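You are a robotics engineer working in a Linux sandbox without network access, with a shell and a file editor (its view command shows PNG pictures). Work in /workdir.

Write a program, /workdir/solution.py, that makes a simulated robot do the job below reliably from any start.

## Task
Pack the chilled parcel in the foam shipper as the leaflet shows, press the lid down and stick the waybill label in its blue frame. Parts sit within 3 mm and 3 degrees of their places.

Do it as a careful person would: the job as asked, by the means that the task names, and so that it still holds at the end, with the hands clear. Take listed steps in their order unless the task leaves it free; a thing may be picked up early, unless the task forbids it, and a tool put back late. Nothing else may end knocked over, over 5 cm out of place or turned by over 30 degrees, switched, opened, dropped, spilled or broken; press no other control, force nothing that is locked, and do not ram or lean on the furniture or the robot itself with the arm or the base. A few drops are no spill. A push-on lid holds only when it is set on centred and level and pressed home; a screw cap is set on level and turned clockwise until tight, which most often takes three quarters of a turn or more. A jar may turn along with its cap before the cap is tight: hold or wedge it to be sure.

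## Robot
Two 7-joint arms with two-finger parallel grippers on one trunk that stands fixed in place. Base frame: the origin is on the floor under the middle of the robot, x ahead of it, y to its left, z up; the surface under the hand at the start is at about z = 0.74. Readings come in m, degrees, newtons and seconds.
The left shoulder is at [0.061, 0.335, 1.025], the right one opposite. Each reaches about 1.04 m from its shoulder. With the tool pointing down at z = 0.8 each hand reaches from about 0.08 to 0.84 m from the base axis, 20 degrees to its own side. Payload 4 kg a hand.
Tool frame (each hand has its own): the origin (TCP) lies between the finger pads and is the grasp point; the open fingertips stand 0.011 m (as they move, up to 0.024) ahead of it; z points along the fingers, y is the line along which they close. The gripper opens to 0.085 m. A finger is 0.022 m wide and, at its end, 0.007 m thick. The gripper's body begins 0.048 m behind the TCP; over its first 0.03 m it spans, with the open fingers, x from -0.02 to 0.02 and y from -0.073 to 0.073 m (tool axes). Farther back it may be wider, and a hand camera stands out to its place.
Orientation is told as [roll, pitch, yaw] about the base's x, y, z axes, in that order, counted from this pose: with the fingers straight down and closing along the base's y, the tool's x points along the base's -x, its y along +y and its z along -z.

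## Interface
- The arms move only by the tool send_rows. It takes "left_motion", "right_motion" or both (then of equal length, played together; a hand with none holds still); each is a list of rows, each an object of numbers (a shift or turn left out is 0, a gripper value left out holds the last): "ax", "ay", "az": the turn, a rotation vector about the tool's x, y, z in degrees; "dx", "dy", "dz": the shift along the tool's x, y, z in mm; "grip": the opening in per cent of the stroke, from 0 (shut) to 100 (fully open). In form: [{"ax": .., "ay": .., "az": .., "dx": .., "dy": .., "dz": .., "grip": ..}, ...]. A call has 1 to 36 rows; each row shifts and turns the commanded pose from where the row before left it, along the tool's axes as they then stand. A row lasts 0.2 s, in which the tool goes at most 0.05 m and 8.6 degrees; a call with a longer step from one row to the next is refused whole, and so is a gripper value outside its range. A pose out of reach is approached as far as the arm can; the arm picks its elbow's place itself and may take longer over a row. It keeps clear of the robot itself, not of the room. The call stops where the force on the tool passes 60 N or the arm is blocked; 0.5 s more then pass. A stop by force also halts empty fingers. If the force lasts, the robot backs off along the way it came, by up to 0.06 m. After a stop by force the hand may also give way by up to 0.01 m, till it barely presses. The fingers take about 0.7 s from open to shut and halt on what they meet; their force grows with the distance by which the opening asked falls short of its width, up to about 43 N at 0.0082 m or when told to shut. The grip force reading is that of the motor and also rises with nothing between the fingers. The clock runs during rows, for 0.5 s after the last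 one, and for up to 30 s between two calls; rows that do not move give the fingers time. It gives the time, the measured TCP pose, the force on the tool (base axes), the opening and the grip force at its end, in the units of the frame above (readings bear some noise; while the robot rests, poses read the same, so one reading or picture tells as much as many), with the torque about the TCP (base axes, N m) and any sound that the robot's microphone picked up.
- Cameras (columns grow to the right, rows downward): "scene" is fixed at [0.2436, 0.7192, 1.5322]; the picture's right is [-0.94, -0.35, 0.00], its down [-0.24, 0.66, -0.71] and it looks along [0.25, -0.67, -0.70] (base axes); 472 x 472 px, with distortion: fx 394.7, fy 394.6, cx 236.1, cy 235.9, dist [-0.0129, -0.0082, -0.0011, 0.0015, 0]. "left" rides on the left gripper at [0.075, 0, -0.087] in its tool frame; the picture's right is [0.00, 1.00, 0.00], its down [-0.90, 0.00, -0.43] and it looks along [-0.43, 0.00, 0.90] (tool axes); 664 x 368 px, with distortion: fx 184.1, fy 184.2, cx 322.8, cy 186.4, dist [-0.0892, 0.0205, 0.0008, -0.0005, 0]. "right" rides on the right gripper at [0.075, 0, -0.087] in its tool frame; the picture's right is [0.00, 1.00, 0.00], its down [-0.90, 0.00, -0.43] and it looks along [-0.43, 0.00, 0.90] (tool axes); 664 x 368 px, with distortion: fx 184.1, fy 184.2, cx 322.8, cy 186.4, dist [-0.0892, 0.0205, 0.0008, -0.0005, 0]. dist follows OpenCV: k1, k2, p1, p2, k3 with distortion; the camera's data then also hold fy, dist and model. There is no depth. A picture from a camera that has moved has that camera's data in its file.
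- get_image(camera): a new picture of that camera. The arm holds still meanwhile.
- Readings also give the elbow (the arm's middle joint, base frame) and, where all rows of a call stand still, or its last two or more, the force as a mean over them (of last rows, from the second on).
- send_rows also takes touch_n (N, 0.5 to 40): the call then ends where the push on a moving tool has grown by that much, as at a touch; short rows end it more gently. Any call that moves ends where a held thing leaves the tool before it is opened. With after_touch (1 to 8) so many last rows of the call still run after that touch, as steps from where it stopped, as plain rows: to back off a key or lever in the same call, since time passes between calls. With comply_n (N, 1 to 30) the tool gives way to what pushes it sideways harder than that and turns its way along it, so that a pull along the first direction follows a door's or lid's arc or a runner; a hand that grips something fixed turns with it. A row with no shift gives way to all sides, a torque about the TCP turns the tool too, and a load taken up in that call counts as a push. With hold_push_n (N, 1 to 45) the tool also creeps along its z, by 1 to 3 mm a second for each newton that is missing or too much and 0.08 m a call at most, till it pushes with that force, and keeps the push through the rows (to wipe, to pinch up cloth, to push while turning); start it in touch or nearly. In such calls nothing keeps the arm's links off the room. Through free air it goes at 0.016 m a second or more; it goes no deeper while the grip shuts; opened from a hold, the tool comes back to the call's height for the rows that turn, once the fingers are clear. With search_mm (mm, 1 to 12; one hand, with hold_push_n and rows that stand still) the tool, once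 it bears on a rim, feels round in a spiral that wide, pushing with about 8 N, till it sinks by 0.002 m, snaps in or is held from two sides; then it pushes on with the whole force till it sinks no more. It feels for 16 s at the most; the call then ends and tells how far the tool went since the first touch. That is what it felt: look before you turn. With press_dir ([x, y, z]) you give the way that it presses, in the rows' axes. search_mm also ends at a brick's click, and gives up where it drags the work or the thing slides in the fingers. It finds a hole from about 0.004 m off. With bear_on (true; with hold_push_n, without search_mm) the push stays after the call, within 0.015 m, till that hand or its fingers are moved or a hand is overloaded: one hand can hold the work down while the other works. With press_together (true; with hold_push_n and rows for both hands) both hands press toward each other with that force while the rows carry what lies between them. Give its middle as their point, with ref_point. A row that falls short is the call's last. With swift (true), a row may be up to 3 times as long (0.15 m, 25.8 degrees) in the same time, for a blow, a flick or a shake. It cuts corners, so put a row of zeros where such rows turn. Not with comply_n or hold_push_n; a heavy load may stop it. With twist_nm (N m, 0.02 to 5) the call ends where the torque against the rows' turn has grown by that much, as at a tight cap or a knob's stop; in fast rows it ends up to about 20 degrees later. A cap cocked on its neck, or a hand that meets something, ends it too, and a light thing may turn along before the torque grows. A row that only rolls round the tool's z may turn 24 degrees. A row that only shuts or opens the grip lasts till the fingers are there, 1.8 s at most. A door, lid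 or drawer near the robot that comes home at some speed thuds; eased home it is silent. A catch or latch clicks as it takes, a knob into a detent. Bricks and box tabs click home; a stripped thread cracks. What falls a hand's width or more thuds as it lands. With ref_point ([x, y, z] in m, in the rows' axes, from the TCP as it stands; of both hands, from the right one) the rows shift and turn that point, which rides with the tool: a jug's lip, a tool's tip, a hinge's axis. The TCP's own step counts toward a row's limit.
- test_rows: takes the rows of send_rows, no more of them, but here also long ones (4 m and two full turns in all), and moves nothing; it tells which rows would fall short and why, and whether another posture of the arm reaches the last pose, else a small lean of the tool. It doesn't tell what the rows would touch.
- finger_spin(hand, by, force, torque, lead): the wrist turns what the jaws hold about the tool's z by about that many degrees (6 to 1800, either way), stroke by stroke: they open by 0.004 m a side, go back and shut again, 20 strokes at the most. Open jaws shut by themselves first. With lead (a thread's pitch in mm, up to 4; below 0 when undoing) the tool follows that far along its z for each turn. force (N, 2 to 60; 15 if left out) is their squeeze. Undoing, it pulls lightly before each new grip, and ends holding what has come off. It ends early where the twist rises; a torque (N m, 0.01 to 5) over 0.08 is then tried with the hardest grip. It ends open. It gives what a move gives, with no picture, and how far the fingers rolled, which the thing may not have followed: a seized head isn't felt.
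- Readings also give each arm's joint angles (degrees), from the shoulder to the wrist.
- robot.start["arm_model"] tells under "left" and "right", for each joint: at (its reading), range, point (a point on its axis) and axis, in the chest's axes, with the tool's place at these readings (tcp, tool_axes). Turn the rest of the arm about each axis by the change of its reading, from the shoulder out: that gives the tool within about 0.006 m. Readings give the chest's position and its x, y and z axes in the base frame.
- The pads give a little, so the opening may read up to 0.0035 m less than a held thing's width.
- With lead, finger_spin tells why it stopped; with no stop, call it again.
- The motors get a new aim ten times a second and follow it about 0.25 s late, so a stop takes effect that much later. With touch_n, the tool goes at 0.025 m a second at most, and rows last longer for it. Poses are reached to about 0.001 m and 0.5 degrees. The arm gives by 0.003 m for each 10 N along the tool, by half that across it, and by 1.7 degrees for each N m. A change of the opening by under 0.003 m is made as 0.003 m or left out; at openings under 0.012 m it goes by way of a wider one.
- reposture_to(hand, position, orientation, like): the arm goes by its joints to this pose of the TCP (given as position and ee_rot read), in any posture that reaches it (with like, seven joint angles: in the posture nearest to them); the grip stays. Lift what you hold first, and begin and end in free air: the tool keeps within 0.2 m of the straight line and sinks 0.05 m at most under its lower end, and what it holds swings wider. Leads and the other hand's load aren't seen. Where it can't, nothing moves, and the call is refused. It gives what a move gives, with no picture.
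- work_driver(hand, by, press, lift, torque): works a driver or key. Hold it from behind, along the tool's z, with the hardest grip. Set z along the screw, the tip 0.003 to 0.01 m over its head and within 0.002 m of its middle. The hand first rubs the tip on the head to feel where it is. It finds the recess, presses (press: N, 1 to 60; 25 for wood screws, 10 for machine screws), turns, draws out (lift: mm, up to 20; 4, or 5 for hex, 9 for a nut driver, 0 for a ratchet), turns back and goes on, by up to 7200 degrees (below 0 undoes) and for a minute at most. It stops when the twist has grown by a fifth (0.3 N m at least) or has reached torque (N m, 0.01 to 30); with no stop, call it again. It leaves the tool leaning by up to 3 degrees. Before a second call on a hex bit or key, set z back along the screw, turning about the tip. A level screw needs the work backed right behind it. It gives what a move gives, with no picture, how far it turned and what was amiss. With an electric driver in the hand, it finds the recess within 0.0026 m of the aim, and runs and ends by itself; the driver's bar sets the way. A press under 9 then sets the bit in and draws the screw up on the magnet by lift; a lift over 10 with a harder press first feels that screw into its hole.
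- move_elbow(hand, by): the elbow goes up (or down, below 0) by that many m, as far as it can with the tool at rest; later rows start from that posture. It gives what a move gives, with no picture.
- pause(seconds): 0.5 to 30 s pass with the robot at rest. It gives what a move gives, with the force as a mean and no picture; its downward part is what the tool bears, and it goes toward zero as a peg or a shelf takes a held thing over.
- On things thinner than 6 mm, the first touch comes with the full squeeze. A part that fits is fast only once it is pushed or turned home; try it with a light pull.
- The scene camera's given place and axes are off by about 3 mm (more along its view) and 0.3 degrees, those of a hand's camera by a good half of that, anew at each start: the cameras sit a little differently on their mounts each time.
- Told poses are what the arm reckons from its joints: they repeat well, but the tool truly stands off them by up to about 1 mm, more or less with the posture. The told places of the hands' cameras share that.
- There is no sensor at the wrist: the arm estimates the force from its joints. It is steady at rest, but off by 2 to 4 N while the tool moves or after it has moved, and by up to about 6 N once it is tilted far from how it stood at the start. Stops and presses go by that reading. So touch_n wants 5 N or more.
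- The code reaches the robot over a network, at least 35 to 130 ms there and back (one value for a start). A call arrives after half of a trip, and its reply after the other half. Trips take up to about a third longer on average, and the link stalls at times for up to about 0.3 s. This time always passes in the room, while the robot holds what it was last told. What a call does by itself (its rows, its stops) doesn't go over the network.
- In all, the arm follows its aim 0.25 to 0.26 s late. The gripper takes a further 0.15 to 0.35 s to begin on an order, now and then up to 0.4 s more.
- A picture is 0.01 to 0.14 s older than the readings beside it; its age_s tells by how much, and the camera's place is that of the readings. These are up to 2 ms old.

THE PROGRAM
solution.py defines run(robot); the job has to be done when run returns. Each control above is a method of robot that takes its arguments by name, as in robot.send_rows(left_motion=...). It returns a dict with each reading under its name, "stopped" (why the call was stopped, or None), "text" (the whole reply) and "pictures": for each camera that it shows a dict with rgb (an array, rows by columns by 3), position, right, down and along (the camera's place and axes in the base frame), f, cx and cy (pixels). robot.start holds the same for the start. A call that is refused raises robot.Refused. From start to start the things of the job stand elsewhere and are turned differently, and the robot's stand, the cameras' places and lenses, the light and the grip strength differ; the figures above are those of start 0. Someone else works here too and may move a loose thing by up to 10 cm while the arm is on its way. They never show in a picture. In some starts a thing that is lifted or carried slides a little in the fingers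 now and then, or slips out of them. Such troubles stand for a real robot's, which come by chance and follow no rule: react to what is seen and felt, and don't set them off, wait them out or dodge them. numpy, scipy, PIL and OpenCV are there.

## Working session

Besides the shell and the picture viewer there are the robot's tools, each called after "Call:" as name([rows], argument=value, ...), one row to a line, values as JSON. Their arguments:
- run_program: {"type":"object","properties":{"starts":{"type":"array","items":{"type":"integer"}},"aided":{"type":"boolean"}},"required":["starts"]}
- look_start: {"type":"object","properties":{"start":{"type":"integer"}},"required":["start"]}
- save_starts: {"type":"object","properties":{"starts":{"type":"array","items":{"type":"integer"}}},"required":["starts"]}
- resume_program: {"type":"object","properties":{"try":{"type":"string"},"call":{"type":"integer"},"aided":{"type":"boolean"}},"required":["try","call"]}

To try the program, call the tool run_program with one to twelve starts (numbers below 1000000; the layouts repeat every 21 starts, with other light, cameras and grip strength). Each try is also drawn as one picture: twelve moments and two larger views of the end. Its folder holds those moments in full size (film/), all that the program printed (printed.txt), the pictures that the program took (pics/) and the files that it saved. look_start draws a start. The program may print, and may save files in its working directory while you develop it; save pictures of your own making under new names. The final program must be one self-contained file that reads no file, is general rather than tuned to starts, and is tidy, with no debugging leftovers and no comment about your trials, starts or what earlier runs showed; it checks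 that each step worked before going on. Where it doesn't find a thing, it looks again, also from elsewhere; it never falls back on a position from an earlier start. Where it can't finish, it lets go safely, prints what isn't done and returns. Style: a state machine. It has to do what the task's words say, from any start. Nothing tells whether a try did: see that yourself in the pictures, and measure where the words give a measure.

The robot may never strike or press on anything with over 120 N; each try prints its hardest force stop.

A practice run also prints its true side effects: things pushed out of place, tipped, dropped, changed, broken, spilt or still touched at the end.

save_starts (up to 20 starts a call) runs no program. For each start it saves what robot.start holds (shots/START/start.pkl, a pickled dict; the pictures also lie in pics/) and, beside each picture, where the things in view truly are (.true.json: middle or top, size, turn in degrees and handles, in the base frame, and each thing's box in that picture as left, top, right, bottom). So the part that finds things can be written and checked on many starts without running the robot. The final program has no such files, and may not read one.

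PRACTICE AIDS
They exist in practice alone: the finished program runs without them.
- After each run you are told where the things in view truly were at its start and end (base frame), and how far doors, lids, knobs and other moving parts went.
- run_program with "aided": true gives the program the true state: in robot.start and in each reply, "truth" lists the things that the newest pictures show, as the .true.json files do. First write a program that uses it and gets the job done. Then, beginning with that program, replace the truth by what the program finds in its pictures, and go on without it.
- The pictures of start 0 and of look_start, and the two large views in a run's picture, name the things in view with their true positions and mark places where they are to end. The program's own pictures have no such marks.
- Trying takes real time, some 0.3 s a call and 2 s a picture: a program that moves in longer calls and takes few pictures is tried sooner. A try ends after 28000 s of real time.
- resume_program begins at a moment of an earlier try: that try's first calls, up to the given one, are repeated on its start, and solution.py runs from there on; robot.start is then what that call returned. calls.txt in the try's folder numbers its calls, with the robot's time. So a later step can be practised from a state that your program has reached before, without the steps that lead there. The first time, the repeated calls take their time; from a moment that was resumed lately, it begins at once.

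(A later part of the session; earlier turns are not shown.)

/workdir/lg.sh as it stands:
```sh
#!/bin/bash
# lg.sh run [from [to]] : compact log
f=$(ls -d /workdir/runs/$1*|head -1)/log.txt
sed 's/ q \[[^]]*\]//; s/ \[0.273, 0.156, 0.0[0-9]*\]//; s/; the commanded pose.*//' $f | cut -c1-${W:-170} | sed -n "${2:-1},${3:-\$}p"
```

Call:
run_program(starts=[74,75,76,77,78,79,80,81,82,84,85,86], aided=true)

```text
start 74: the program ran to its end; ended at 621 s after 390 calls; force stops 0; side effects: none; picture: runs/072_start74/film.png
truly, at the start (base frame, m): foam shipper middle [0.581, -0.056, 0.771], turned -87.0 degrees; long divider middle [0.763, -0.07, 0.767], turned -90.0 degrees; short divider middle [0.725, -0.07, 0.767], turned -90.0 degrees; short divider middle [0.687, -0.07, 0.767], turned -90.0 degrees; chilli sauce bottle middle [0.449, -0.336, 0.779], turned 9.0 degrees; honey bottle middle [0.386, -0.065, 0.779], turned 14.0 degrees; chilli sauce bottle middle [0.618, -0.266, 0.779], turned -134.0 degrees; chilli sauce bottle middle [0.558, -0.406, 0.779], turned 14.0 degrees; honey bottle middle [0.471, -0.467, 0.779], turned 118.0 degrees; chilli sauce bottle middle [0.371, -0.156, 0.779], turned 121.0 degrees; ice brick middle [0.428, 0.215, 0.774], turned 25.0 degrees; ice brick middle [0.703, 0.355, 0.774], turned 165.0 degrees; ice brick middle [0.454, 0.335, 0.774], turned 35.0 degrees; ice brick middle [0.589, 0.305, 0.774], turned -77.0 degrees; foam lid middle [0.636, 0.184, 0.777], turned -1.0 degrees; waybill label middle [0.768, -0.368, 0.815], turned -66.0 degrees
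truly, at the end (base frame, m): foam shipper middle [0.587, -0.054, 0.771], turned -87.0 degrees; foam lid middle [0.588, -0.054, 0.831], turned -87.0 degrees; waybill label middle [0.586, -0.054, 0.85], turned 3.0 degrees; post cap middle [0.355, 0.539, 0.747], turned -90.0 degrees; post cap middle [0.355, 0.595, 0.747], turned -90.0 degrees; shelf divider middle [0.59, 0.542, 0.768], turned -90.0 degrees; print head middle [0.555, -0.6, 0.765], turned -90.0 degrees; platen roller middle [0.495, -0.62, 0.755], turned -90.0 degrees; shelf divider middle [0.59, 0.582, 0.768], turned -90.0 degrees; post cap middle [0.355, 0.651, 0.747], turned -90.0 degrees; roll cover middle [0.66, -0.595, 0.785], turned -90.0 degrees
The parcel is packed, shut and labelled.

start 75: the program ran to its end; ended at 634 s after 412 calls; force stops 0; side effects: none; picture: runs/072_start75/film.png
truly, at the start (base frame, m): foam shipper middle [0.504, 0.023, 0.771], turned -13.0 degrees; long divider middle [0.763, 0.03, 0.767], turned -90.0 degrees; short divider middle [0.725, 0.03, 0.767], turned -90.0 degrees; short divider middle [0.687, 0.03, 0.767], turned -90.0 degrees; chilli sauce bottle middle [0.487, -0.173, 0.779], turned 53.0 degrees; honey bottle middle [0.639, -0.15, 0.779], turned -58.0 degrees; chilli sauce bottle middle [0.615, -0.244, 0.779], turned -16.0 degrees; chilli sauce bottle middle [0.56, -0.375, 0.779], turned -68.0 degrees; honey bottle middle [0.361, -0.192, 0.779], turned -28.0 degrees; chilli sauce bottle middle [0.53, -0.288, 0.779], turned 61.0 degrees; ice brick middle [0.444, 0.28, 0.774], turned -101.0 degrees; ice brick middle [0.617, 0.421, 0.774], turned 168.0 degrees; ice brick middle [0.318, 0.375, 0.774], turned 149.0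 degrees; ice brick middle [0.472, 0.212, 0.774], turned 53.0 degrees; foam lid middle [0.791, 0.478, 0.777], turned 81.0 degrees; waybill label middle [0.785, -0.251, 0.815], turned -105.0 degrees
truly, at the end (base frame, m): foam shipper middle [0.506, 0.024, 0.771], turned -13.0 degrees; foam lid middle [0.507, 0.024, 0.831], turned -13.0 degrees; waybill label middle [0.506, 0.026, 0.85], turned -102.0 degrees; platen roller middle [0.495, -0.52, 0.755], turned -90.0 degrees; print head middle [0.555, -0.5, 0.765], turned -90.0 degrees; post cap middle [0.355, 0.639, 0.747], turned -90.0 degrees; roll cover middle [0.66, -0.495, 0.785], turned -90.0 degrees; code plate middle [0.475, 0.67, 0.763], turned -90.0 degrees; shelf divider middle [0.59, 0.642, 0.768], turned -90.0 degrees; shelf divider middle [0.59, 0.682, 0.768], turned -90.0 degrees; shelf divider middle [0.59, 0.722, 0.768], turned -90.0 degrees; printer body middle [0.605, -0.723, 0.775], turned -90.0 degrees; shelf divider middle [0.59, 0.762, 0.768], turned -90.0 degrees
The parcel is packed, shut and labelled.

start 76: the program ran to its end; ended at 630 s after 421 calls; force stops 0; side effects: none; picture: runs/072_start76/film.png
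truly, at the start (base frame, m): foam shipper middle [0.579, -0.067, 0.771], turned 85.0 degrees; long divider middle [0.763, -0.07, 0.767], turned -90.0 degrees; short divider middle [0.725, -0.07, 0.767], turned -90.0 degrees; short divider middle [0.687, -0.07, 0.767], turned -90.0 degrees; chilli sauce bottle middle [0.427, -0.178, 0.779], turned 118.0 degrees; honey bottle middle [0.295, -0.296, 0.779], turned 106.0 degrees; chilli sauce bottle middle [0.524, -0.349, 0.779], turned 13.0 degrees; chilli sauce bottle middle [0.603, -0.365, 0.779], turned 15.0 degrees; honey bottle middle [0.375, -0.505, 0.779], turned -151.0 degrees; chilli sauce bottle middle [0.619, -0.274, 0.779], turned -178.0 degrees; ice brick middle [0.759, 0.308, 0.774], turned -58.0 degrees; ice brick middle [0.87, 0.249, 0.774], turned 100.0 degrees; ice brick middle [0.683, 0.326, 0.774], turned -80.0 degrees; ice brick middle [0.596, 0.335, 0.774], turned -22.0 degrees; foam lid middle [0.573, 0.197, 0.777], turned 1.0 degrees; waybill label middle [0.723, -0.392, 0.815], turned -91.0 degrees
truly, at the end (base frame, m): foam shipper middle [0.583, -0.064, 0.771], turned 85.0 degrees; foam lid middle [0.584, -0.064, 0.831], turned -95.0 degrees; waybill label middle [0.584, -0.064, 0.85], turned -5.0 degrees; code plate middle [0.475, 0.57, 0.763], turned -90.0 degrees; post cap middle [0.355, 0.539, 0.747], turned -90.0 degrees; post cap middle [0.355, 0.595, 0.747], turned -90.0 degrees; shelf divider middle [0.59, 0.542, 0.768], turned -90.0 degrees; print head middle [0.555, -0.6, 0.765], turned -90.0 degrees; platen roller middle [0.495, -0.62, 0.755], turned -90.0 degrees; shelf divider middle [0.59, 0.582, 0.768], turned -90.0 degrees; post cap middle [0.355, 0.651, 0.747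], turned -90.0 degrees; code plate middle [0.475, 0.674, 0.763], turned -90.0 degrees; shelf divider middle [0.59, 0.622, 0.768], turned -90.0 degrees; roll cover middle [0.66, -0.595, 0.785], turned -90.0 degrees; shelf divider middle [0.59, 0.662, 0.768], turned -90.0 degrees; shelf divider middle [0.59, 0.702, 0.768], turned -90.0 degrees
The parcel is packed, shut and labelled.

start 77: the program ran to its end; ended at 602 s after 392 calls; force stops 0; side effects: none; picture: runs/072_start77/film.png
truly, at the start (base frame, m): foam shipper middle [0.505, -0.104, 0.771], turned -91.0 degrees; long divider middle [0.813, -0.12, 0.767], turned -90.0 degrees; short divider middle [0.775, -0.12, 0.767], turned -90.0 degrees; short divider middle [0.737, -0.12, 0.767], turned -90.0 degrees; chilli sauce bottle middle [0.398, -0.419, 0.779], turned -79.0 degrees; honey bottle middle [0.625, -0.317, 0.779], turned -178.0 degrees; chilli sauce bottle middle [0.674, -0.22, 0.779], turned 89.0 degrees; chilli sauce bottle middle [0.831, -0.526, 0.779], turned -141.0 degrees; honey bottle middle [0.654, -0.414, 0.779], turned -18.0 degrees; chilli sauce bottle middle [0.416, -0.31, 0.779], turned 7.0 degrees; ice brick middle [0.526, 0.354, 0.774], turned -40.0 degrees; ice brick middle [0.742, 0.287, 0.774], turned -109.0 degrees; ice brick middle [0.491, 0.219, 0.774], turned -132.0 degrees; ice brick middle [0.614, 0.292, 0.774], turned 164.0 degrees; foam lid middle [0.689, 0.155, 0.777], turned 1.0 degrees; waybill label middle [0.768, -0.39, 0.815], turned -90.0 degrees
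truly, at the end (base frame, m): foam shipper middle [0.508, -0.103, 0.771], turned -91.0 degrees; foam lid middle [0.509, -0.102, 0.831], turned -91.0 degrees; waybill label middle [0.509, -0.103, 0.85], turned -2.0 degrees; post cap middle [0.405, 0.489, 0.747], turned -90.0 degrees; code plate middle [0.525, 0.52, 0.763], turned -90.0 degrees; post cap middle [0.405, 0.545, 0.747], turned -90.0 degrees; shelf divider middle [0.64, 0.492, 0.768], turned -90.0 degrees; shelf divider middle [0.64, 0.532, 0.768], turned -90.0 degrees; platen roller middle [0.544, -0.67, 0.755], turned -90.0 degrees; print head middle [0.605, -0.65, 0.765], turned -90.0 degrees; roll cover middle [0.71, -0.645, 0.785], turned -90.0 degrees; label feeder middle [0.786, -0.39, 0.777], turned -90.0 degrees
The parcel is packed, shut and labelled.

start 78: the program ran to its end; ended at 610 s after 405 calls; force stops 0; side effects: none; picture: runs/072_start78/film.png
truly, at the start (base frame, m): foam shipper middle [0.585, 0.022, 0.771], turned -88.0 degrees; long divider middle [0.763, 0.03, 0.767], turned -90.0 degrees; short divider middle [0.725, 0.03, 0.767], turned -90.0 degrees; short divider middle [0.687, 0.03, 0.767], turned -90.0 degrees; chilli sauce bottle middle [0.49, -0.202, 0.779], turned 11.0 degrees; honey bottle middle [0.604, -0.249, 0.779], turned 67.0 degrees; chilli sauce bottle middle [0.721, -0.134, 0.779], turned 110.0 degrees; chilli sauce bottle middle [0.659, -0.364, 0.779], turned -160.0 degrees; honey bottle middle [0.39, -0.375, 0.779], turned -58.0 degrees; chilli sauce bottle middle [0.411, -0.047, 0.779], turned -165.0 degrees; ice brick middle [0.364, 0.378, 0.774], turned 128.0 degrees; ice brick middle [0.685, 0.423, 0.774], turned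 123.0 degrees; ice brick middle [0.341, 0.248, 0.774], turned 114.0 degrees; ice brick middle [0.605, 0.408, 0.774], turned 10.0 degrees; foam lid middle [0.617, 0.276, 0.777], turned -2.0 degrees; waybill label middle [0.778, -0.258, 0.815], turned -98.0 degrees
truly, at the end (base frame, m): foam shipper middle [0.589, 0.022, 0.771], turned -88.0 degrees; foam lid middle [0.589, 0.023, 0.831], turned -88.0 degrees; waybill label middle [0.589, 0.022, 0.85], turned 2.0 degrees; platen roller middle [0.495, -0.52, 0.755], turned -90.0 degrees; print head middle [0.555, -0.5, 0.765], turned -90.0 degrees; roll cover middle [0.66, -0.495, 0.785], turned -90.0 degrees; post cap middle [0.355, 0.639, 0.747], turned -90.0 degrees; shelf divider middle [0.59, 0.642, 0.768], turned -90.0 degrees; printer body middle [0.605, -0.723, 0.775], turned -90.0 degrees
The parcel is packed, shut and labelled.

start 79: the program ran to its end; ended at 614 s after 418 calls; force stops 0; side effects: none; picture: runs/072_start79/film.png
truly, at the start (base frame, m): foam shipper middle [0.578, -0.131, 0.771], turned -91.0 degrees; long divider middle [0.763, -0.12, 0.767], turned -90.0 degrees; short divider middle [0.725, -0.12, 0.767], turned -90.0 degrees; short divider middle [0.687, -0.12, 0.767], turned -90.0 degrees; chilli sauce bottle middle [0.402, -0.106, 0.779], turned -34.0 degrees; honey bottle middle [0.396, -0.235, 0.779], turned 81.0 degrees; chilli sauce bottle middle [0.601, -0.393, 0.779], turned 74.0 degrees; chilli sauce bottle middle [0.493, -0.413, 0.779], turned 28.0 degrees; honey bottle middle [0.401, -0.422, 0.779], turned 109.0 degrees; chilli sauce bottle middle [0.445, -0.327, 0.779], turned -91.0 degrees; ice brick middle [0.531, 0.281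, 0.774], turned 69.0 degrees; ice brick middle [0.727, 0.296, 0.774], turned -129.0 degrees; ice brick middle [0.445, 0.291, 0.774], turned -108.0 degrees; ice brick middle [0.418, 0.036, 0.774], turned 68.0 degrees; foam lid middle [0.621, 0.142, 0.777], turned 7.0 degrees; waybill label middle [0.729, -0.404, 0.815], turned -93.0 degrees
truly, at the end (base frame, m): foam shipper middle [0.583, -0.129, 0.771], turned -91.0 degrees; foam lid middle [0.583, -0.129, 0.831], turned -91.0 degrees; waybill label middle [0.583, -0.128, 0.85], turned -1.0 degrees; code plate middle [0.475, 0.52, 0.763], turned -90.0 degrees; post cap middle [0.355, 0.489, 0.747], turned -90.0 degrees; post cap middle [0.355, 0.545, 0.747], turned -90.0 degrees; shelf divider middle [0.59, 0.492, 0.768], turned -90.0 degrees; shelf divider middle [0.59, 0.532, 0.768], turned -90.0 degrees; code plate middle [0.475, 0.624, 0.763], turned -90.0 degrees; post cap middle [0.355, 0.601, 0.747], turned -90.0 degrees; shelf divider middle [0.59, 0.572, 0.768], turned -90.0 degrees; shelf divider middle [0.59, 0.612, 0.768], turned -90.0 degrees; print head middle [0.555, -0.65, 0.765], turned -90.0 degrees; platen roller middle [0.495, -0.67, 0.755], turned -90.0 degrees; shelf divider middle [0.59, 0.652, 0.768], turned -90.0 degrees; roll cover middle [0.66, -0.645, 0.785], turned -90.0 degrees
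The parcel is packed, shut and labelled.

start 80: the program ran to its end; ended at 589 s after 389 calls; force stops 0; side effects: none; picture: runs/072_start80/film.png
truly, at the start (base frame, m): foam shipper middle [0.56, 0.039, 0.771], turned -90.0 degrees; long divider middle [0.763, 0.03, 0.767], turned -90.0 degrees; short divider middle [0.725, 0.03, 0.767], turned -90.0 degrees; short divider middle [0.687, 0.03, 0.767], turned -90.0 degrees; chilli sauce bottle middle [0.82, -0.355, 0.779], turned -18.0 degrees; honey bottle middle [0.491, -0.213, 0.779], turned -82.0 degrees; chilli sauce bottle middle [0.41, -0.133, 0.779], turned -147.0 degrees; chilli sauce bottle middle [0.366, -0.329, 0.779], turned -45.0 degrees; honey bottle middle [0.584, -0.179, 0.779], turned 76.0 degrees; chilli sauce bottle middle [0.602, -0.364, 0.779], turned 113.0 degrees; ice brick middle [0.371, 0.121, 0.774], turned 21.0 degrees; ice brick middle [0.617, 0.398, 0.774], turned 116.0 degrees; ice brick middle [0.82, 0.329, 0.774], turned 35.0 degrees; ice brick middle [0.428, 0.413, 0.774], turned 18.0 degrees; foam lid middle [0.62, 0.278, 0.777], turned 0.0 degrees; waybill label middle [0.735, -0.246, 0.815], turned -88.0 degrees
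truly, at the end (base frame, m): foam shipper middle [0.564, 0.04, 0.771], turned -90.0 degrees; foam lid middle [0.565, 0.04, 0.831], turned -90.0 degrees; waybill label middle [0.564, 0.041, 0.85], turned 0.0 degrees; platen roller middle [0.494, -0.52, 0.755], turned -90.0 degrees; print head middle [0.555, -0.5, 0.765], turned -90.0 degrees; roll cover middle [0.66, -0.495, 0.785], turned -90.0 degrees; code plate middle [0.475, 0.67, 0.763], turned -90.0 degrees; shelf divider middle [0.59, 0.642, 0.768], turned -90.0 degrees; shelf divider middle [0.59, 0.682, 0.768], turned -90.0 degrees; shelf divider middle [0.59, 0.722, 0.768], turned -90.0 degrees; printer body middle [0.605, -0.723, 0.775], turned -90.0 degrees; shelf divider middle [0.59, 0.762, 0.768], turned -90.0 degrees
The parcel is packed, shut and labelled.

start 81: the program ran to its end; ended at 625 s after 399 calls; force stops 0; side effects: none; picture: runs/072_start81/film.png
truly, at the start (base frame, m): foam shipper middle [0.477, -0.037, 0.771], turned -171.0 degrees; long divider middle [0.763, -0.07, 0.767], turned -90.0 degrees; short divider middle [0.725, -0.07, 0.767], turned -90.0 degrees; short divider middle [0.687, -0.07, 0.767], turned -90.0 degrees; chilli sauce bottle middle [0.321, -0.244, 0.779], turned -73.0 degrees; honey bottle middle [0.62, -0.342, 0.779], turned 125.0 degrees; chilli sauce bottle middle [0.796, -0.45, 0.779], turned -147.0 degrees; chilli sauce bottle middle [0.366, -0.37, 0.779], turned 87.0 degrees; honey bottle middle [0.368, -0.467, 0.779], turned 117.0 degrees; chilli sauce bottle middle [0.488, -0.245, 0.779], turned -69.0 degrees; ice brick middle [0.737, 0.284, 0.774], turned 39.0 degrees; ice brick middle [0.616, 0.326, 0.774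], turned -35.0 degrees; ice brick middle [0.408, 0.351, 0.774], turned -7.0 degrees; ice brick middle [0.678, 0.369, 0.774], turned -27.0 degrees; foam lid middle [0.53, 0.175, 0.777], turned -8.0 degrees; waybill label middle [0.758, -0.33, 0.815], turned -77.0 degrees
truly, at the end (base frame, m): foam shipper middle [0.482, -0.037, 0.771], turned -171.0 degrees; foam lid middle [0.482, -0.036, 0.831], turned 9.0 degrees; waybill label middle [0.48, -0.037, 0.85], turned -81.0 degrees; code plate middle [0.475, 0.57, 0.763], turned -90.0 degrees; post cap middle [0.355, 0.539, 0.747], turned -90.0 degrees; post cap middle [0.355, 0.595, 0.747], turned -90.0 degrees; shelf divider middle [0.59, 0.542, 0.768], turned -90.0 degrees; print head middle [0.555, -0.6, 0.765], turned -90.0 degrees; platen roller middle [0.495, -0.62, 0.755], turned -90.0 degrees; post cap middle [0.355, 0.651, 0.747], turned -90.0 degrees; roll cover middle [0.66, -0.595, 0.785], turned -90.0 degrees
The parcel is packed, shut and labelled.

start 82: the program ran to its end; ended at 586 s after 394 calls; force stops 0; side effects: none; picture: runs/072_start82/film.png
truly, at the start (base frame, m): foam shipper middle [0.629, -0.02, 0.771], turned -89.0 degrees; long divider middle [0.813, -0.02, 0.767], turned -90.0 degrees; short divider middle [0.775, -0.02, 0.767], turned -90.0 degrees; short divider middle [0.737, -0.02, 0.767], turned -90.0 degrees; chilli sauce bottle middle [0.763, -0.212, 0.779], turned 133.0 degrees; honey bottle middle [0.611, -0.223, 0.779], turned -120.0 degrees; chilli sauce bottle middle [0.417, -0.145, 0.779], turned -76.0 degrees; chilli sauce bottle middle [0.476, -0.37, 0.779], turned -131.0 degrees; honey bottle middle [0.463, -0.289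, 0.779], turned 86.0 degrees; chilli sauce bottle middle [0.45, 0.007, 0.779], turned 18.0 degrees; ice brick middle [0.519, 0.365, 0.774], turned 78.0 degrees; ice brick middle [0.357, 0.192, 0.774], turned 25.0 degrees; ice brick middle [0.682, 0.386, 0.774], turned 50.0 degrees; ice brick middle [0.765, 0.356, 0.774], turned -3.0 degrees; foam lid middle [0.667, 0.226, 0.777], turned 3.0 degrees; waybill label middle [0.729, -0.34, 0.815], turned -109.0 degrees
truly, at the end (base frame, m): foam shipper middle [0.633, -0.019, 0.771], turned -89.0 degrees; foam lid middle [0.634, -0.019, 0.831], turned -89.0 degrees; waybill label middle [0.633, -0.02, 0.85], turned 1.0 degrees; post cap middle [0.405, 0.589, 0.747], turned -90.0 degrees; platen roller middle [0.545, -0.57, 0.755], turned -90.0 degrees; code plate middle [0.525, 0.62, 0.763], turned -90.0 degrees; print head middle [0.605, -0.55, 0.765], turned -90.0 degrees; shelf divider middle [0.64, 0.592, 0.768], turned -90.0 degrees; shelf divider middle [0.64, 0.632, 0.768], turned -90.0 degrees; roll cover middle [0.71, -0.545, 0.785], turned -90.0 degrees; shelf divider middle [0.64, 0.672, 0.768], turned -90.0 degrees; label feeder middle [0.746, -0.346, 0.777], turned -109.0 degrees; shelf divider middle [0.64, 0.712, 0.768], turned -90.0 degrees
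The parcel is packed, shut and labelled.

start 84: the program ran to its end; ended at 715 s after 477 calls; force stops 0; side effects: none; picture: runs/072_start84/film.png
truly, at the start (base frame, m): foam shipper middle [0.571, -0.093, 0.771], turned -91.0 degrees; long divider middle [0.763, -0.07, 0.767], turned -90.0 degrees; short divider middle [0.725, -0.07, 0.767], turned -90.0 degrees; short divider middle [0.687, -0.07, 0.767], turned -90.0 degrees; chilli sauce bottle middle [0.387, -0.196, 0.779], turned 24.0 degrees; honey bottle middle [0.439, -0.112, 0.779], turned 86.0 degrees; chilli sauce bottle middle [0.592, -0.333, 0.779], turned -156.0 degrees; chilli sauce bottle middle [0.525, -0.457, 0.779], turned -10.0 degrees; honey bottle middle [0.638, -0.454, 0.779], turned 58.0 degrees; chilli sauce bottle middle [0.37, -0.359, 0.779], turned 145.0 degrees; ice brick middle [0.799, 0.25, 0.774], turned 16.0 degrees; ice brick middle [0.568, 0.326, 0.774], turned -56.0 degrees; ice brick middle [0.422, 0.388, 0.774], turned -174.0 degrees; ice brick middle [0.88, 0.264, 0.774], turned 146.0 degrees; foam lid middle [0.575, 0.169, 0.777], turned -1.0 degrees; waybill label middle [0.731, -0.323, 0.815], turned -104.0 degrees
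truly, at the end (base frame, m): foam shipper middle [0.573, -0.092, 0.771], turned -91.0 degrees; foam lid middle [0.573, -0.092, 0.831], turned 89.0 degrees; waybill label middle [0.573, -0.092, 0.85], turned -1.0 degrees; code plate middle [0.475, 0.57, 0.763], turned -90.0 degrees; post cap middle [0.355, 0.539, 0.747], turned -90.0 degrees; post cap middle [0.355, 0.595, 0.747], turned -90.0 degrees; shelf divider middle [0.59, 0.542, 0.768], turned -90.0 degrees; print head middle [0.555, -0.6, 0.765], turned -90.0 degrees; platen roller middle [0.495, -0.62, 0.755], turned -90.0 degrees; shelf divider middle [0.59, 0.582, 0.768], turned -90.0 degrees; post cap middle [0.355, 0.651, 0.747], turned -90.0 degrees; code plate middle [0.475, 0.674, 0.763], turned -90.0 degrees; shelf divider middle [0.59, 0.622, 0.768], turned -90.0 degrees; roll cover middle [0.66, -0.595, 0.785], turned -90.0 degrees; shelf divider middle [0.59, 0.662, 0.768], turned -90.0 degrees; shelf divider middle [0.59, 0.702, 0.768], turned -90.0 degrees
The parcel is packed, shut and labelled.

start 85: the program ran to its end; ended at 602 s after 401 calls; force stops 0; side effects: none; picture: runs/072_start85/film.png
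truly, at the start (base frame, m): foam shipper middle [0.441, -0.019, 0.771], turned 179.0 degrees; long divider middle [0.763, 0.03, 0.767], turned -90.0 degrees; short divider middle [0.725, 0.03, 0.767], turned -90.0 degrees; short divider middle [0.687, 0.03, 0.767], turned -90.0 degrees; chilli sauce bottle middle [0.439, -0.174, 0.779], turned -140.0 degrees; honey bottle middle [0.658, -0.117, 0.779], turned -2.0 degrees; chilli sauce bottle middle [0.584, -0.163, 0.779], turned -13.0 degrees; chilli sauce bottle middle [0.767, -0.371, 0.779], turned -164.0 degrees; honey bottle middle [0.44, -0.34, 0.779], turned -113.0 degrees; chilli sauce bottle middle [0.528, -0.249, 0.779], turned -150.0 degrees; ice brick middle [0.665, 0.395, 0.774], turned -122.0 degrees; ice brick middle [0.877, 0.392, 0.774], turned -53.0 degrees; ice brick middle [0.593, 0.279, 0.774], turned -31.0 degrees; ice brick middle [0.49, 0.157, 0.774], turned -156.0 degrees; foam lid middle [0.399, 0.346, 0.777], turned 25.0 degrees; waybill label middle [0.716, -0.232, 0.815], turned -94.0 degrees
truly, at the end (base frame, m): foam shipper middle [0.444, -0.018, 0.771], turned 179.0 degrees; foam lid middle [0.444, -0.018, 0.831], turned -1.0 degrees; waybill label middle [0.445, -0.018, 0.85], turned -91.0 degrees; platen roller middle [0.495, -0.52, 0.755], turned -90.0 degrees; print head middle [0.555, -0.5, 0.765], turned -90.0 degrees; roll cover middle [0.66, -0.495, 0.785], turned -90.0 degrees; printer body middle [0.605, -0.723, 0.775], turned -90.0 degrees
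The parcel is packed, shut and labelled.

start 86: the program ran to its end; ended at 543 s after 385 calls; force stops 0; side effects: none; picture: runs/072_start86/film.png
truly, at the start (base frame, m): foam shipper middle [0.561, 0.026, 0.771], turned -87.0 degrees; long divider middle [0.763, 0.03, 0.767], turned -90.0 degrees; short divider middle [0.725, 0.03, 0.767], turned -90.0 degrees; short divider middle [0.687, 0.03, 0.767], turned -90.0 degrees; chilli sauce bottle middle [0.422, 0.011, 0.779], turned -167.0 degrees; honey bottle middle [0.737, -0.107, 0.779], turned 84.0 degrees; chilli sauce bottle middle [0.339, -0.149, 0.779], turned -109.0 degrees; chilli sauce bottle middle [0.596, -0.299, 0.779], turned 48.0 degrees; honey bottle middle [0.382, -0.304, 0.779], turned 31.0 degrees; chilli sauce bottle middle [0.56, -0.178, 0.779], turned 51.0 degrees; ice brick middle [0.282, 0.392, 0.774], turned 115.0 degrees; ice brick middle [0.372, 0.167, 0.774], turned -54.0 degrees; ice brick middle [0.62, 0.412, 0.774], turned -106.0 degrees; ice brick middle [0.832, 0.372, 0.774], turned 43.0 degrees; foam lid middle [0.639, 0.281, 0.777], turned 0.0 degrees; waybill label middle [0.739, -0.23, 0.815], turned -89.0 degrees
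truly, at the end (base frame, m): foam shipper middle [0.554, 0.027, 0.771], turned -87.0 degrees; long divider middle [0.554, 0.026, 0.777], turned -87.0 degrees; short divider middle [0.664, 0.13, 0.744], turned -100.0 degrees; short divider middle [0.555, -0.005, 0.777], turned 3.0 degrees; chilli sauce bottle middle [0.422, 0.011, 0.779], turned -167.0 degrees; honey bottle middle [0.737, -0.107, 0.779], turned 84.0 degrees; chilli sauce bottle middle [0.339, -0.149, 0.779], turned -109.0 degrees; chilli sauce bottle middle [0.596, -0.299, 0.779], turned 48.0 degrees; honey bottle middle [0.382, -0.304, 0.779], turned 31.0 degrees; chilli sauce bottle middle [0.56, -0.178, 0.779], turned 51.0 degrees; ice brick middle [0.282, 0.392, 0.774], turned 115.0 degrees; ice brick middle [0.372, 0.167, 0.774], turned -54.0 degrees; ice brick middle [0.62, 0.412, 0.774], turned -106.0 degrees; ice brick middle [0.832, 0.372, 0.774], turned 43.0 degrees; foam lid middle [0.639, 0.281, 0.777], turned 0.0 degrees; waybill label middle [0.739, -0.23, 0.815], turned -89.0 degrees
Not done: short divider not in place (1 of 2); honey bottle not in place (2 of 2); chilli sauce bottle not in place (4 of 4); ice brick not in place (
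```

```bash
cd /workdir/dev && python3 ev2.py 072 2>&1 | cut -c1-190; cd ..; ./lg.sh 072_start86 | grep -n "== \|!!\|FOUND" | cut -c1-140 | sed -n 12,110p
```

```text
072_start74 t ['620.8'] parts 13 worst 2.0 [-2.0, -0.6, 0.0] ice b ang 1.4210854715202004e-14 lid ([0.1, 1.0, -0.0], 0) label ([-0.1, -2.0], 0.0) pull None repos 0
072_start75 t ['633.9'] parts 13 worst 3.0 [1.1, -2.8, 0.0] ice b ang 1.4210854715202004e-14 lid ([1.0, 0.2, -0.0], 0) label ([-1.4, 1.7], 1.0) pull None repos 0
      ! the right arm was stopped on its way
072_start76 t ['630.4'] parts 13 worst 2.4 [-1.2, -2.0, 0.0] honey ang 1.4210854715202004e-14 lid ([0.1, -1.0, -0.0], 0) label ([0.0, 0.0], 0.0) pull None repos 0
      ! the ice brick doesn't go in
      ! the ice brick doesn't go in
      ! the ice brick doesn't go in
072_start77 t ['602.0'] parts 13 worst 1.9 [0.2, 1.9, 0.0] chill ang 1.0 lid ([-1.0, 1.0, -0.0], 0) label ([1.0, 0.0], -1.0) pull None repos 0
072_start78 t ['610.1'] parts 13 worst 1.8 [0.6, -1.8, 0.0] ice b ang 1.0 lid ([-1.0, 0.0, -0.0], 0) label ([1.0, -0.0], 0.0) pull None repos 0
072_start79 t ['613.5'] parts 13 worst 1.5 [-1.5, 0.2, 0.0] honey ang 1.4210854715202004e-14 lid ([0.0, 0.0, -0.0], 0) label ([-1.0, -0.0], 0.0) pull None repos 2
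      ! the right arm was stopped on its way
072_start80 t ['589.0'] parts 13 worst 2.9 [0.8, 2.8, 0.0] chill ang 0.0 lid ([0.0, 1.0, -0.0], 0) label ([-1.0, -1.0], 0.0) pull None repos 0
072_start81 t ['624.5'] parts 13 worst 1.5 [-1.5, -0.2, 0.0] ice b ang 1.4210854715202004e-14 lid ([-0.2, -1.0, -0.0], 0) label ([-2.1, -0.7], 0.0) pull None repos 0
      ! the long divider doesn't go in
072_start82 t ['586.2'] parts 13 worst 1.5 [1.1, 1.1, 0.0] ice b ang 1.0000000000000284 lid ([0.0, 1.0, -0.0], 0) label ([1.0, -1.0], 0.0) pull None repos 0
072_start84 t ['714.8'] parts 13 worst 2.2 [-2.0, -0.9, 0.0] ice b ang 1.0 lid ([0.0, 0.0, -0.0], 0) label ([0.0, 0.0], 0.0) pull None repos 2
      ! the right arm was stopped on its way
      ! the left arm was stopped on its way
072_start85 t ['602.5'] parts 13 worst 1.5 [-1.5, 0.2, 0.0] honey ang 0.0 lid ([0.0, 0.0, -0.0], 0) label ([1.0, 0.0], 0.0) pull None repos 0
072_start86 t ['543.4'] parts 2 worst 2.1 [2.0, -0.7, 0.0] short ang 1.4210854715202004e-14 lid ([-249.2, 98.2, -54.0], 0) label ([100.0, -511.0], 1.0) pull None repos 0
      ! the short divider doesn't go in
      ! the left arm was stopped on its way
      ! the fingers missed the short divider
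72:== take #59 t77.0 
77:== carry #63 t83.1 
81:== insert #66 t86.9 
84:!! setback the short divider doesn't go in
85:== recover #68 t91.8 
88:== retry #70 t94.7 
89:== show_divider #70 t94.7 
97:== carry #75 t101.2 
102:== insert #80 t107.6 
105:== let_go #82 t115.6 
110:== inspect #85 t120.3 
114:== choose #86 t120.3 
115:== approach #86 t120.3 short divider left pitch 0 lean 6 depth 30 cost 2
119:== take #89 t124.5 
125:== carry #94 t131.6 
127:!! setback the left arm was stopped on its way
128:== recover #96 t133.7 
131:== retry #98 t135.6 
132:== seek #98 t135.6 
140:== choose #107 t142.4 
141:     FOUND short divider [0.665, 0.04, 0.755] tilt 60 True ('err', [-1.4, 1.5, -4.8], 'tilt', 114)
142:== drag #107 t142.4 
147:== seek #112 t161.0 
162:== choose #130 t177.1 
163:     FOUND short divider [0.658, 0.049, 0.748] tilt 104 True ('err', [-0.4, 1.2, -3.9], 'tilt', 97)
164:== drag #130 t177.1 
169:== seek #135 t196.9 
185:== choose #154 t212.3 
186:     FOUND short divider [0.659, 0.088, 0.749] tilt 70 True ('err', [-0.3, -0.0, -4.7], 'tilt', 97)
187:== drag #154 t212.3 
192:== seek #159 t229.0 
200:== choose #168 t235.9 
201:     FOUND short divider [0.661, 0.108, 0.746] tilt 101 True ('err', [-1.0, 1.7, -1.9], 'tilt', 98)
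202:== drag #168 t235.9 
207:== seek #173 t252.7 
215:== choose #182 t260.1 
216:     FOUND short divider [0.661, 0.114, 0.745] tilt 99 True ('err', [-1.3, 1.0, -1.2], 'tilt', 97)
217:== drag #182 t260.1 
222:== seek #187 t276.9 
230:== choose #196 t284.1 
231:     FOUND short divider [0.662, 0.118, 0.747] tilt 105 True ('err', [-1.2, 0.8, -3.1], 'tilt', 98)
232:== drag #196 t284.1 
237:== seek #201 t301.2 
245:== choose #210 t308.4 
246:     FOUND short divider [0.662, 0.119, 0.75] tilt 69 True ('err', [-1.3, 2.3, -5.6], 'tilt', 98)
247:== drag #210 t308.4 
252:== seek #215 t323.3 
260:== choose #224 t330.5 
261:     FOUND short divider [0.666, 0.13, 0.749] tilt 110 True ('err', [-1.8, -1.2, -3.9], 'tilt', 98)
262:== drag #224 t330.5 
267:== seek #229 t346.7 
275:== choose #238 t353.3 
276:     FOUND short divider [0.665, 0.13, 0.748] tilt 110 True ('err', [-1.0, 0.5, -4.4], 'tilt', 98)
277:== survey #238 t353.3 
293:== take_stock #261 t382.2 
294:== seek #261 t382.2 
303:== choose #271 t394.2 
304:     FOUND short divider [0.664, 0.13, 0.747] tilt 104 True ('err', [-0.4, 0.5, -2.8], 'tilt', 98)
305:== survey #271 t394.2 
321:== take_stock #294 t425.3 
322:== choose #294 t425.3 
323:== approach #294 t425.3 short divider left pitch 0 lean 0 depth 30 cost 0
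327:== take #297 t432.3 
332:!! setback the fingers missed the short divider
333:== recover #301 t438.1 
336:== seek #303 t441.2 
351:== choose #321 t455.4 
352:     FOUND short divider [0.664, 0.129, 0.742] tilt 90 True ('err', [0.2, 1.1, 2.5], 'tilt', 98)
353:== survey #321 t455.4 
368:== take_stock #343 t484.6 
369:== seek #343 t484.6 
377:== choose #352 t496.2 
378:     FOUND short divider [0.665, 0.129, 0.746] tilt 100 True ('err', [-1.3, 0.8, -2.3], 'tilt', 98)
379:== survey #352 t496.2 
394:== take_stock #374 t523.5 
395:== seek #374 t523.5 
403:== choose #383 t534.6 
404:     FOUND short divider [0.665, 0.128, 0.748] tilt 107 True ('err', [-1.0, 1.8, -3.5], 'tilt', 98)
405:== finish #383 t534.6 
407:== end t543.4
```

View /workdir/runs/072_start86/film.png

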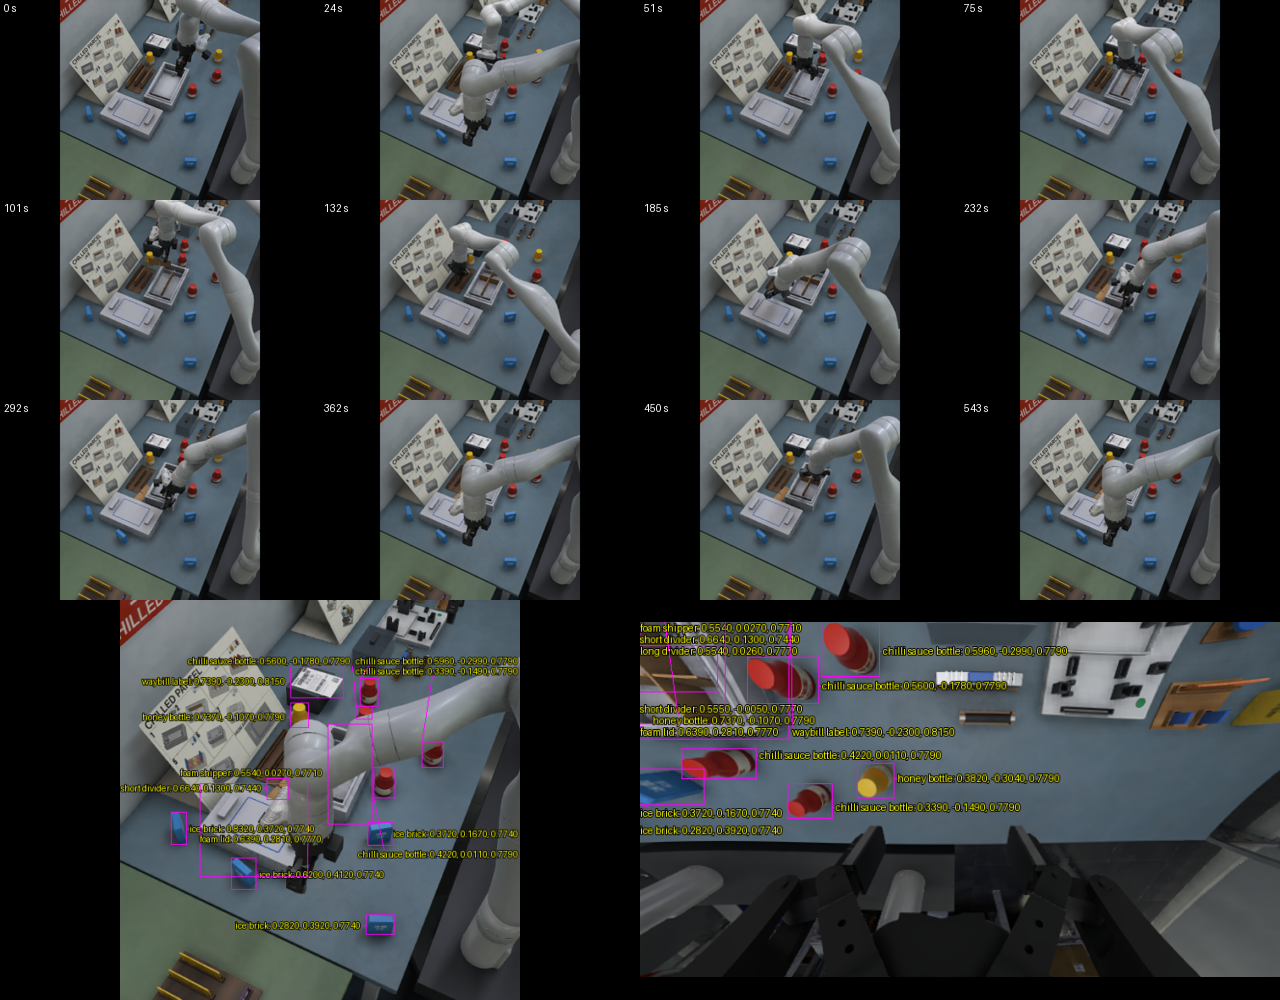

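```bash
cd /workdir && W=210 ./lg.sh 072_start86 115 215; cat dev/show.py; cat dev/off.py
```

```text
== approach #86 t120.3 short divider left pitch 0 lean 6 depth 30 cost 2
  #88 t124.5 send_ l n16 [0.7205, 0.06, 0.8313] F [-0.9, 0.8, -0.4] w 0.0202 0.1 
  #89 pic left | true-believed base [0.7, 0.2, 0.0] yaw 0.2 tilt 0 | shipper [0.2, 1.3] -0.2
     fit[locate] share 0.95 n64 shift [-0.1, 0.2, 0.0] turn 0.3
== take #89 t124.5 
  #90 t125.5 send_ l n2 [0.7204, 0.0604, 0.8179] F [-0.3, 2.0, -0.3] w 0.0202 0.0 
  #91 t127.9 send_ l n9 [0.7201, 0.0599, 0.782] F [-2.0, 1.9, -0.1] w 0.0202 0.0 
  #92 t128.8 send_ l n2 [0.7199, 0.0597, 0.7834] F [-2.1, 1.6, 0.7] w 0.0202 0.1 
  #93 t130.2 send_ l n1 [0.721, 0.0602, 0.7841] F [1.0, 2.7, 0.7] w 0.0029 34.8 
  #94 t131.6 send_ l n4 [0.7174, 0.06, 0.803] F [-1.2, 1.3, -1.3] w 0.0029 35.1 
== carry #94 t131.6 
  #96 t133.7 send_ l n17 [0.646, 0.0576, 0.8935] F [-0.3, 2.0, 1.0] w 0.0 30.2 stopped in row 9 (left hand): the held thing left the tool
!! setback the left arm was stopped on its way
== recover #96 t133.7 
  #97 t134.7 send_ l n2 [0.6459, 0.0576, 0.8936] F [-0.1, 1.9, 1.4] w 0.0 30.2 
  #98 t135.6 send_ r n2 [0.4192, -0.4498, 1.021] F [0.8, -0.1, -0.6] w 0.0853 0.0 
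== retry #98 t135.6 
== seek #98 t135.6 
  #100 t138.0 send_ l n8 [0.6419, 0.2019, 0.8925] F [-1.7, 2.2, 0.8] w 0.0853 0.1 
  #101 pic left
  #103 t140.2 send_ l n5 [0.6396, 0.0479, 0.9206] F [-0.1, 0.9, 0.9] w 0.0853 0.1 
  #104 pic left
  #106 t142.4 send_ l n5 [0.5093, -0.0276, 0.892] F [-1.2, 1.4, -0.2] w 0.0853 0.1 
  #107 pic left
     fit[sight_shipper] share 0.99 n500 shift [-0.1, 0.1, 0.0] turn 0.0
== choose #107 t142.4 
     FOUND short divider [0.665, 0.04, 0.755] tilt 60 True ('err', [-1.4, 1.5, -4.8], 'tilt', 114)
== drag #107 t142.4 
  #109 t152.1 send_ l n10 [0.6653, 0.0423, 0.8107] F [-1.7, 0.9, 0.7] w 0.0 28.7 
  #110 t155.4 send_ l n17 [0.6656, 0.0414, 0.7814] F [-2.0, 1.9, 2.9] w 0.0 30.0 stopped in row 14 (left hand): the force on the tool changed by as much as was asked
  #111 t159.8 send_ l n19 [0.6658, 0.1325, 0.7651] F [-0.6, 1.2, 1.1] w 0.0 28.9 
  #112 t161.0 send_ l n3 [0.666, 0.1315, 0.8158] F [-1.3, 1.6, 1.0] w 0.0 28.5 
== seek #112 t161.0 
  #114 t163.7 send_ l n10 [0.5098, 0.1924, 0.8857] F [-0.7, 2.2, -0.3] w 0.0853 0.1 
  #115 pic left
  #117 t166.0 send_ l n6 [0.6597, 0.1264, 0.9244] F [-1.9, 1.4, -0.4] w 0.0853 0.0 
  #118 pic left
  #120 t168.1 send_ l n6 [0.641, -0.0366, 0.8849] F [-0.3, 1.8, 2.0] w 0.0853 0.0 
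  #121 pic left
     fit[sight_shipper] share 1.00 n346 shift [-4.4, 0.2, 0.0] turn 0.9
  #123 t172.2 send_ l n9 [0.5026, -0.0144, 0.8796] F [-1.1, 2.3, 1.5] w 0.0853 0.0 
  #124 pic left
  #126 t174.6 send_ l n6 [0.6424, 0.0563, 0.9135] F [-1.7, -0.5, 3.0] w 0.0853 0.0 
  #127 pic left
  #129 t177.1 send_ l n6 [0.6347, 0.2146, 0.8786] F [-0.2, 0.0, -0.2] w 0.0853 0.1 
  #130 pic left
     fit[sight_shipper] share 0.96 n501 shift [-0.6, 0.2, 0.0] turn 0.1
== choose #130 t177.1 
     FOUND short divider [0.658, 0.049, 0.748] tilt 104 True ('err', [-0.4, 1.2, -3.9], 'tilt', 97)
== drag #130 t177.1 
  #132 t187.9 send_ l n11 [0.6645, 0.062, 0.8061] F [-1.7, 1.1, -0.6] w 0.0 29.3 
  #133 t191.4 send_ l n17 [0.6642, 0.0626, 0.7715] F [0.0, 0.8, 2.4] w 0.0 30.2 stopped in row 15 (left hand): the force on the tool changed by as much as was asked
  #134 t195.8 send_ l n19 [0.6896, 0.1486, 0.7667] F [-1.7, -1.0, 3.1] w 0.0 29.1 
  #135 t196.9 send_ l n3 [0.6893, 0.1487, 0.8149] F [-0.9, 0.0, 0.4] w 0.0 28.8 
== seek #135 t196.9 
  #137 t199.7 send_ l n10 [0.5265, 0.1978, 0.8758] F [0.0, 0.6, 0.5] w 0.0853 0.1 
  #138 pic left
  #140 t202.1 send_ l n6 [0.6769, 0.1315, 0.9151] F [-2.4, 0.5, 0.1] w 0.0853 0.3 
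  #141 t203.1 send_ l n2 [0.6774, 0.1325, 0.9177] F [-0.9, -0.1, -0.9] w 0.0853 0.2 
  #142 pic left
  #144 t205.1 send_ l n6 [0.6596, -0.0307, 0.8772] F [-1.3, 3.1, 0.2] w 0.0853 0.1 
  #145 pic left
     fit[sight_shipper] share 0.99 n295 shift [-1.9, 0.5, 0.0] turn 0.4
  #147 t208.1 send_ l n3 [0.6366, -0.08, 0.8775] F [-0.4, 3.0, -1.1] w 0.0853 0.1 
  #148 pic left
  #150 t210.0 send_ l n6 [0.6535, 0.0832, 0.918] F [0.3, 0.4, 0.7] w 0.0853 0.0 
  #151 pic left
  #153 t212.3 send_ l n6 [0.5034, 0.1485, 0.8784] F [-0.8, 1.8, -1.7] w 0.0853 0.0 
  #154 pic left
     fit[sight_shipper] share 0.97 n357 shift [-0.0, 0.1, 0.0] turn 0.0
== choose #154 t212.3 
     FOUND short divider [0.659, 0.088, 0.749] tilt 70 True ('err', [-0.3, -0.0, -4.7], 'tilt', 97)
== drag #154 t212.3 
  #156 t221.4 send_ l n11 [0.659, 0.0895, 0.805] F [-2.6, 0.0, 2.1] w 0.0 31.6 
  #157 t225.1 send_ l n17 [0.6589, 0.0902, 0.7708] F [-1.3, 3.2, 1.2] w 0.0 30.0 stopped in row 16 (left hand): the force on the tool changed by as much as was asked
  #158 t227.8 send_ l n11 [0.6745, 0.1344, 0.7713] F [-1.9, -2.4, 5.1] w 0.0 31.8 
  #159 t229.0 send_ l n3 [0.6738, 0.137, 0.817] F [-1.0, 0.6, -0.8] w 0.0 31.2 
== seek #159 t229.0 
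  #161 t231.7 send_ l n10 [0.5167, 0.198, 0.8779] F [-0.7, 1.1, -0.1] w 0.0853 0.1 
  #162 pic left
  #164 t234.0 send_ l n6 [0.6671, 0.1326, 0.9173] F [1.1, 1.3, 1.1] w 0.0853 0.2 
  #165 pic left
  #167 t235.9 send_ l n6 [0.6493, -0.0298, 0.8777] F [-0.3, 1.6, 0.8] w 0.0853 0.2 
  #168 pic left
     fit[sight_shipper] share 1.00 n314 shift [-1.2, 0.1, 0.0] turn 0.2
== choose #168 t235.9 
     FOUND short divider [0.661, 0.108, 0.746] tilt 101 True ('err', [-1.0, 1.7, -1.9], 'tilt', 98)
== drag #168 t235.9 
  #170 t246.2 send_ l n12 [0.6596, 0.1076, 0.8016] F [-1.4, 2.9, 0.6] w 0.0 28.9 
  #171 t249.6 send_ l n17 [0.6594, 0.1075, 0.7709] F [-1.0, 1.9, 1.7] w 0.0 29.7 stopped in row 14 (left hand): the force on the tool changed by as much as was asked
  #172 t251.5 send_ l n7 [0.6566, 0.1342, 0.7701] F [-0.3, -1.5, 4.0] w 0.0 29.4 
  #173 t252.7 send_ l n3 [0.6555, 0.1367, 0.8151] F [1.1, 0.8, 0.5] w 0.0 28.8 
== seek #173 t252.7 
  #175 t255.8 send_ l n11 [0.6333, -0.0279, 0.8757] F [-0.6, 0.8, 0.7] w 0.0853 0.0 
  #176 pic left
  #178 t257.8 send_ l n6 [0.6515, 0.1352, 0.9151] F [-2.1, -2.0, -1.5] w 0.0853 0.1 
  #179 pic left
  #181 t260.1 send_ l n6 [0.5006, 0.2005, 0.8758] F [-1.5, 1.3, 0.0] w 0.0853 0.1 
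  #182 pic left
     fit[sight_shipper] share 0.99 n335 shift [0.2, -0.2, 0.0] turn 0.1
== choose #182 t260.1 
# show.py out cols scale run:n,n,n [run:n ...]  (overlay of true poses if OV=1)
from off import *
ims=[]; sc=float(sys.argv[3])
for a in sys.argv[4:]:
    run,ns=a.split(':'); P=load_pics(run)
    for n in map(int,ns.split(',')):
        v,l,S=runview(run,n,P)
        if not os.environ.get('MASK'): v.clear[:]=1
        im=overlay(v,[],1); im=cv2.resize(im,None,fx=sc,fy=sc,interpolation=cv2.INTER_CUBIC)
        cv2.putText(im,'%s #%d %s %s'%(run,n,l[0],l[1]),(3,12),0,0.45,(0,255,255)); ims.append(im)
c=int(sys.argv[2]); H=max(i.shape[0] for i in ims);W=max(i.shape[1] for i in ims)
ims=[cv2.copyMakeBorder(i,0,H-i.shape[0],0,W-i.shape[1],0) for i in ims]
while len(ims)%c: ims.append(np.zeros_like(ims[0]))
cv2.imwrite('/workdir/v/'+sys.argv[1]+'.png',np.vstack([np.hstack(ims[i:i+c]) for i in range(0,len(ims),c)]))
import glob,pickle,time,sys,os,json
_src=''.join(open(f).read() for f in sorted(glob.glob('/workdir/src/p*.py')))
open('/tmp/lib_all.py','w').write(_src)
sys.path.insert(0,'/tmp')
from lib_all import *
np.set_printoptions(precision=4,suppress=True,linewidth=160)
DOWN=np.diag([-1.0,1.0,-1.0])
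def tool(rd,h): return Pose(rd[h+'_position'],Rotation.from_euler('xyz',rd[h+'_ee_rot'],degrees=True).as_matrix()@DOWN)
def mkview(l,mount=None,gain=1.0):
    v=View(l[2],mount,gain)
    if l[1]!='scene': v.hide_fingers(tool(l[3],l[1]),l[3][l[1]+'_gripper_width'])
    return v
def gain_of(ls):
    c=np.vstack([mkview(l).table_colours() for l in ls])
    return TABLE_COLOUR/np.median(c,0)
def tpose(t):
    yaw=t['yaw']+(90 if t['name'] in('ice brick','waybill label') else 0)
    return Pose.flat(t['centre'][0],t['centre'][1],t['foot_top_z'][0],yaw)
def start_truth(s):
    out=[]
    for c in ('scene','left','right'):
        for t in json.load(open(f'/workdir/shots/{s%21}/pics/000_{c}.true.json'))['things']:
            if not any(o['name']==t['name'] and o['centre']==t['centre'] for o in out): out.append(t)
    return out
def overlay(v,items,sc=2):
    im=cv2.resize(np.clip(v.rgb,0,255).astype(np.uint8)[...,::-1].copy(),None,fx=sc,fy=sc,interpolation=cv2.INTER_CUBIC)
    m=cv2.resize(v.clear,None,fx=sc,fy=sc,interpolation=cv2.INTER_NEAREST)<0.5
    im[m]=(im[m]*0.7+np.array([0,60,0])).astype(np.uint8)
    for shape,pose in items:
        for e in shape(pose.local(v.camera.p)):
            if len(e.points):
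                for u in v.project(pose.at(e.points)):
                    cv2.circle(im,(int((u[0]+.5)*sc),int((u[1]+.5)*sc)),1,(255,0,255),-1)
    return im
KINDS={'foam shipper':SHIPPER,'foam lid':LID,'waybill label':LABEL,'chilli sauce bottle':CHILLI,'honey bottle':HONEY,'ice brick':BRICK}
def load_pics(run):
    run=glob.glob('/workdir/runs/'+run+'*')[0] if not run.startswith('/') else run
    out={}
    with open(run+'/pics.pkl','rb') as f:
        while True:
            try: l=pickle.load(f); out[l[5]]=l
            except EOFError: break
    return out
class Un(pickle.Unpickler):
    def persistent_load(s,p): return [k for k in (SHIPPER,LID,LABEL,RACK,CHILLI,HONEY,BRICK,LONG_DIVIDER,SHORT_DIVIDER) if k.name==p[1]][0] if p[0]=='kind' else PACKING[p[1]] if p[0]=='place' else LABEL_PLACE if p[0]=='labelplace' else None
    def find_class(s,m,n): return globals()[n] if n in globals() and isinstance(globals()[n],type) else super().find_class(m,n)
def load_snap(run,n=10**9):
    run=glob.glob('/workdir/runs/'+run+'*')[0] if not run.startswith('/') else run
    fs=[f for f in sorted(glob.glob(run+'/snap/*.pkl'))]
    if not fs: return {'arms':[]}
    f=([f for f in fs if int(os.path.basename(f)[:4])<=n] or fs[:1])[-1]
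    return Un(open(f,'rb')).load()
def runview(run,n,P=None):
    P=P or load_pics(run); l=P[n]; S=load_snap(run,n)
    a=[a for a in S['arms'] if a.hand==l[1]]
    return (mkview(l,a[0].mount,a[0].gain) if a else mkview(l)),l,S
```

```bash
cd /workdir/dev && python3 show.py f86 2 1.0 072_start86:104,107,127,179,235,238
```

```text
(no output)
```

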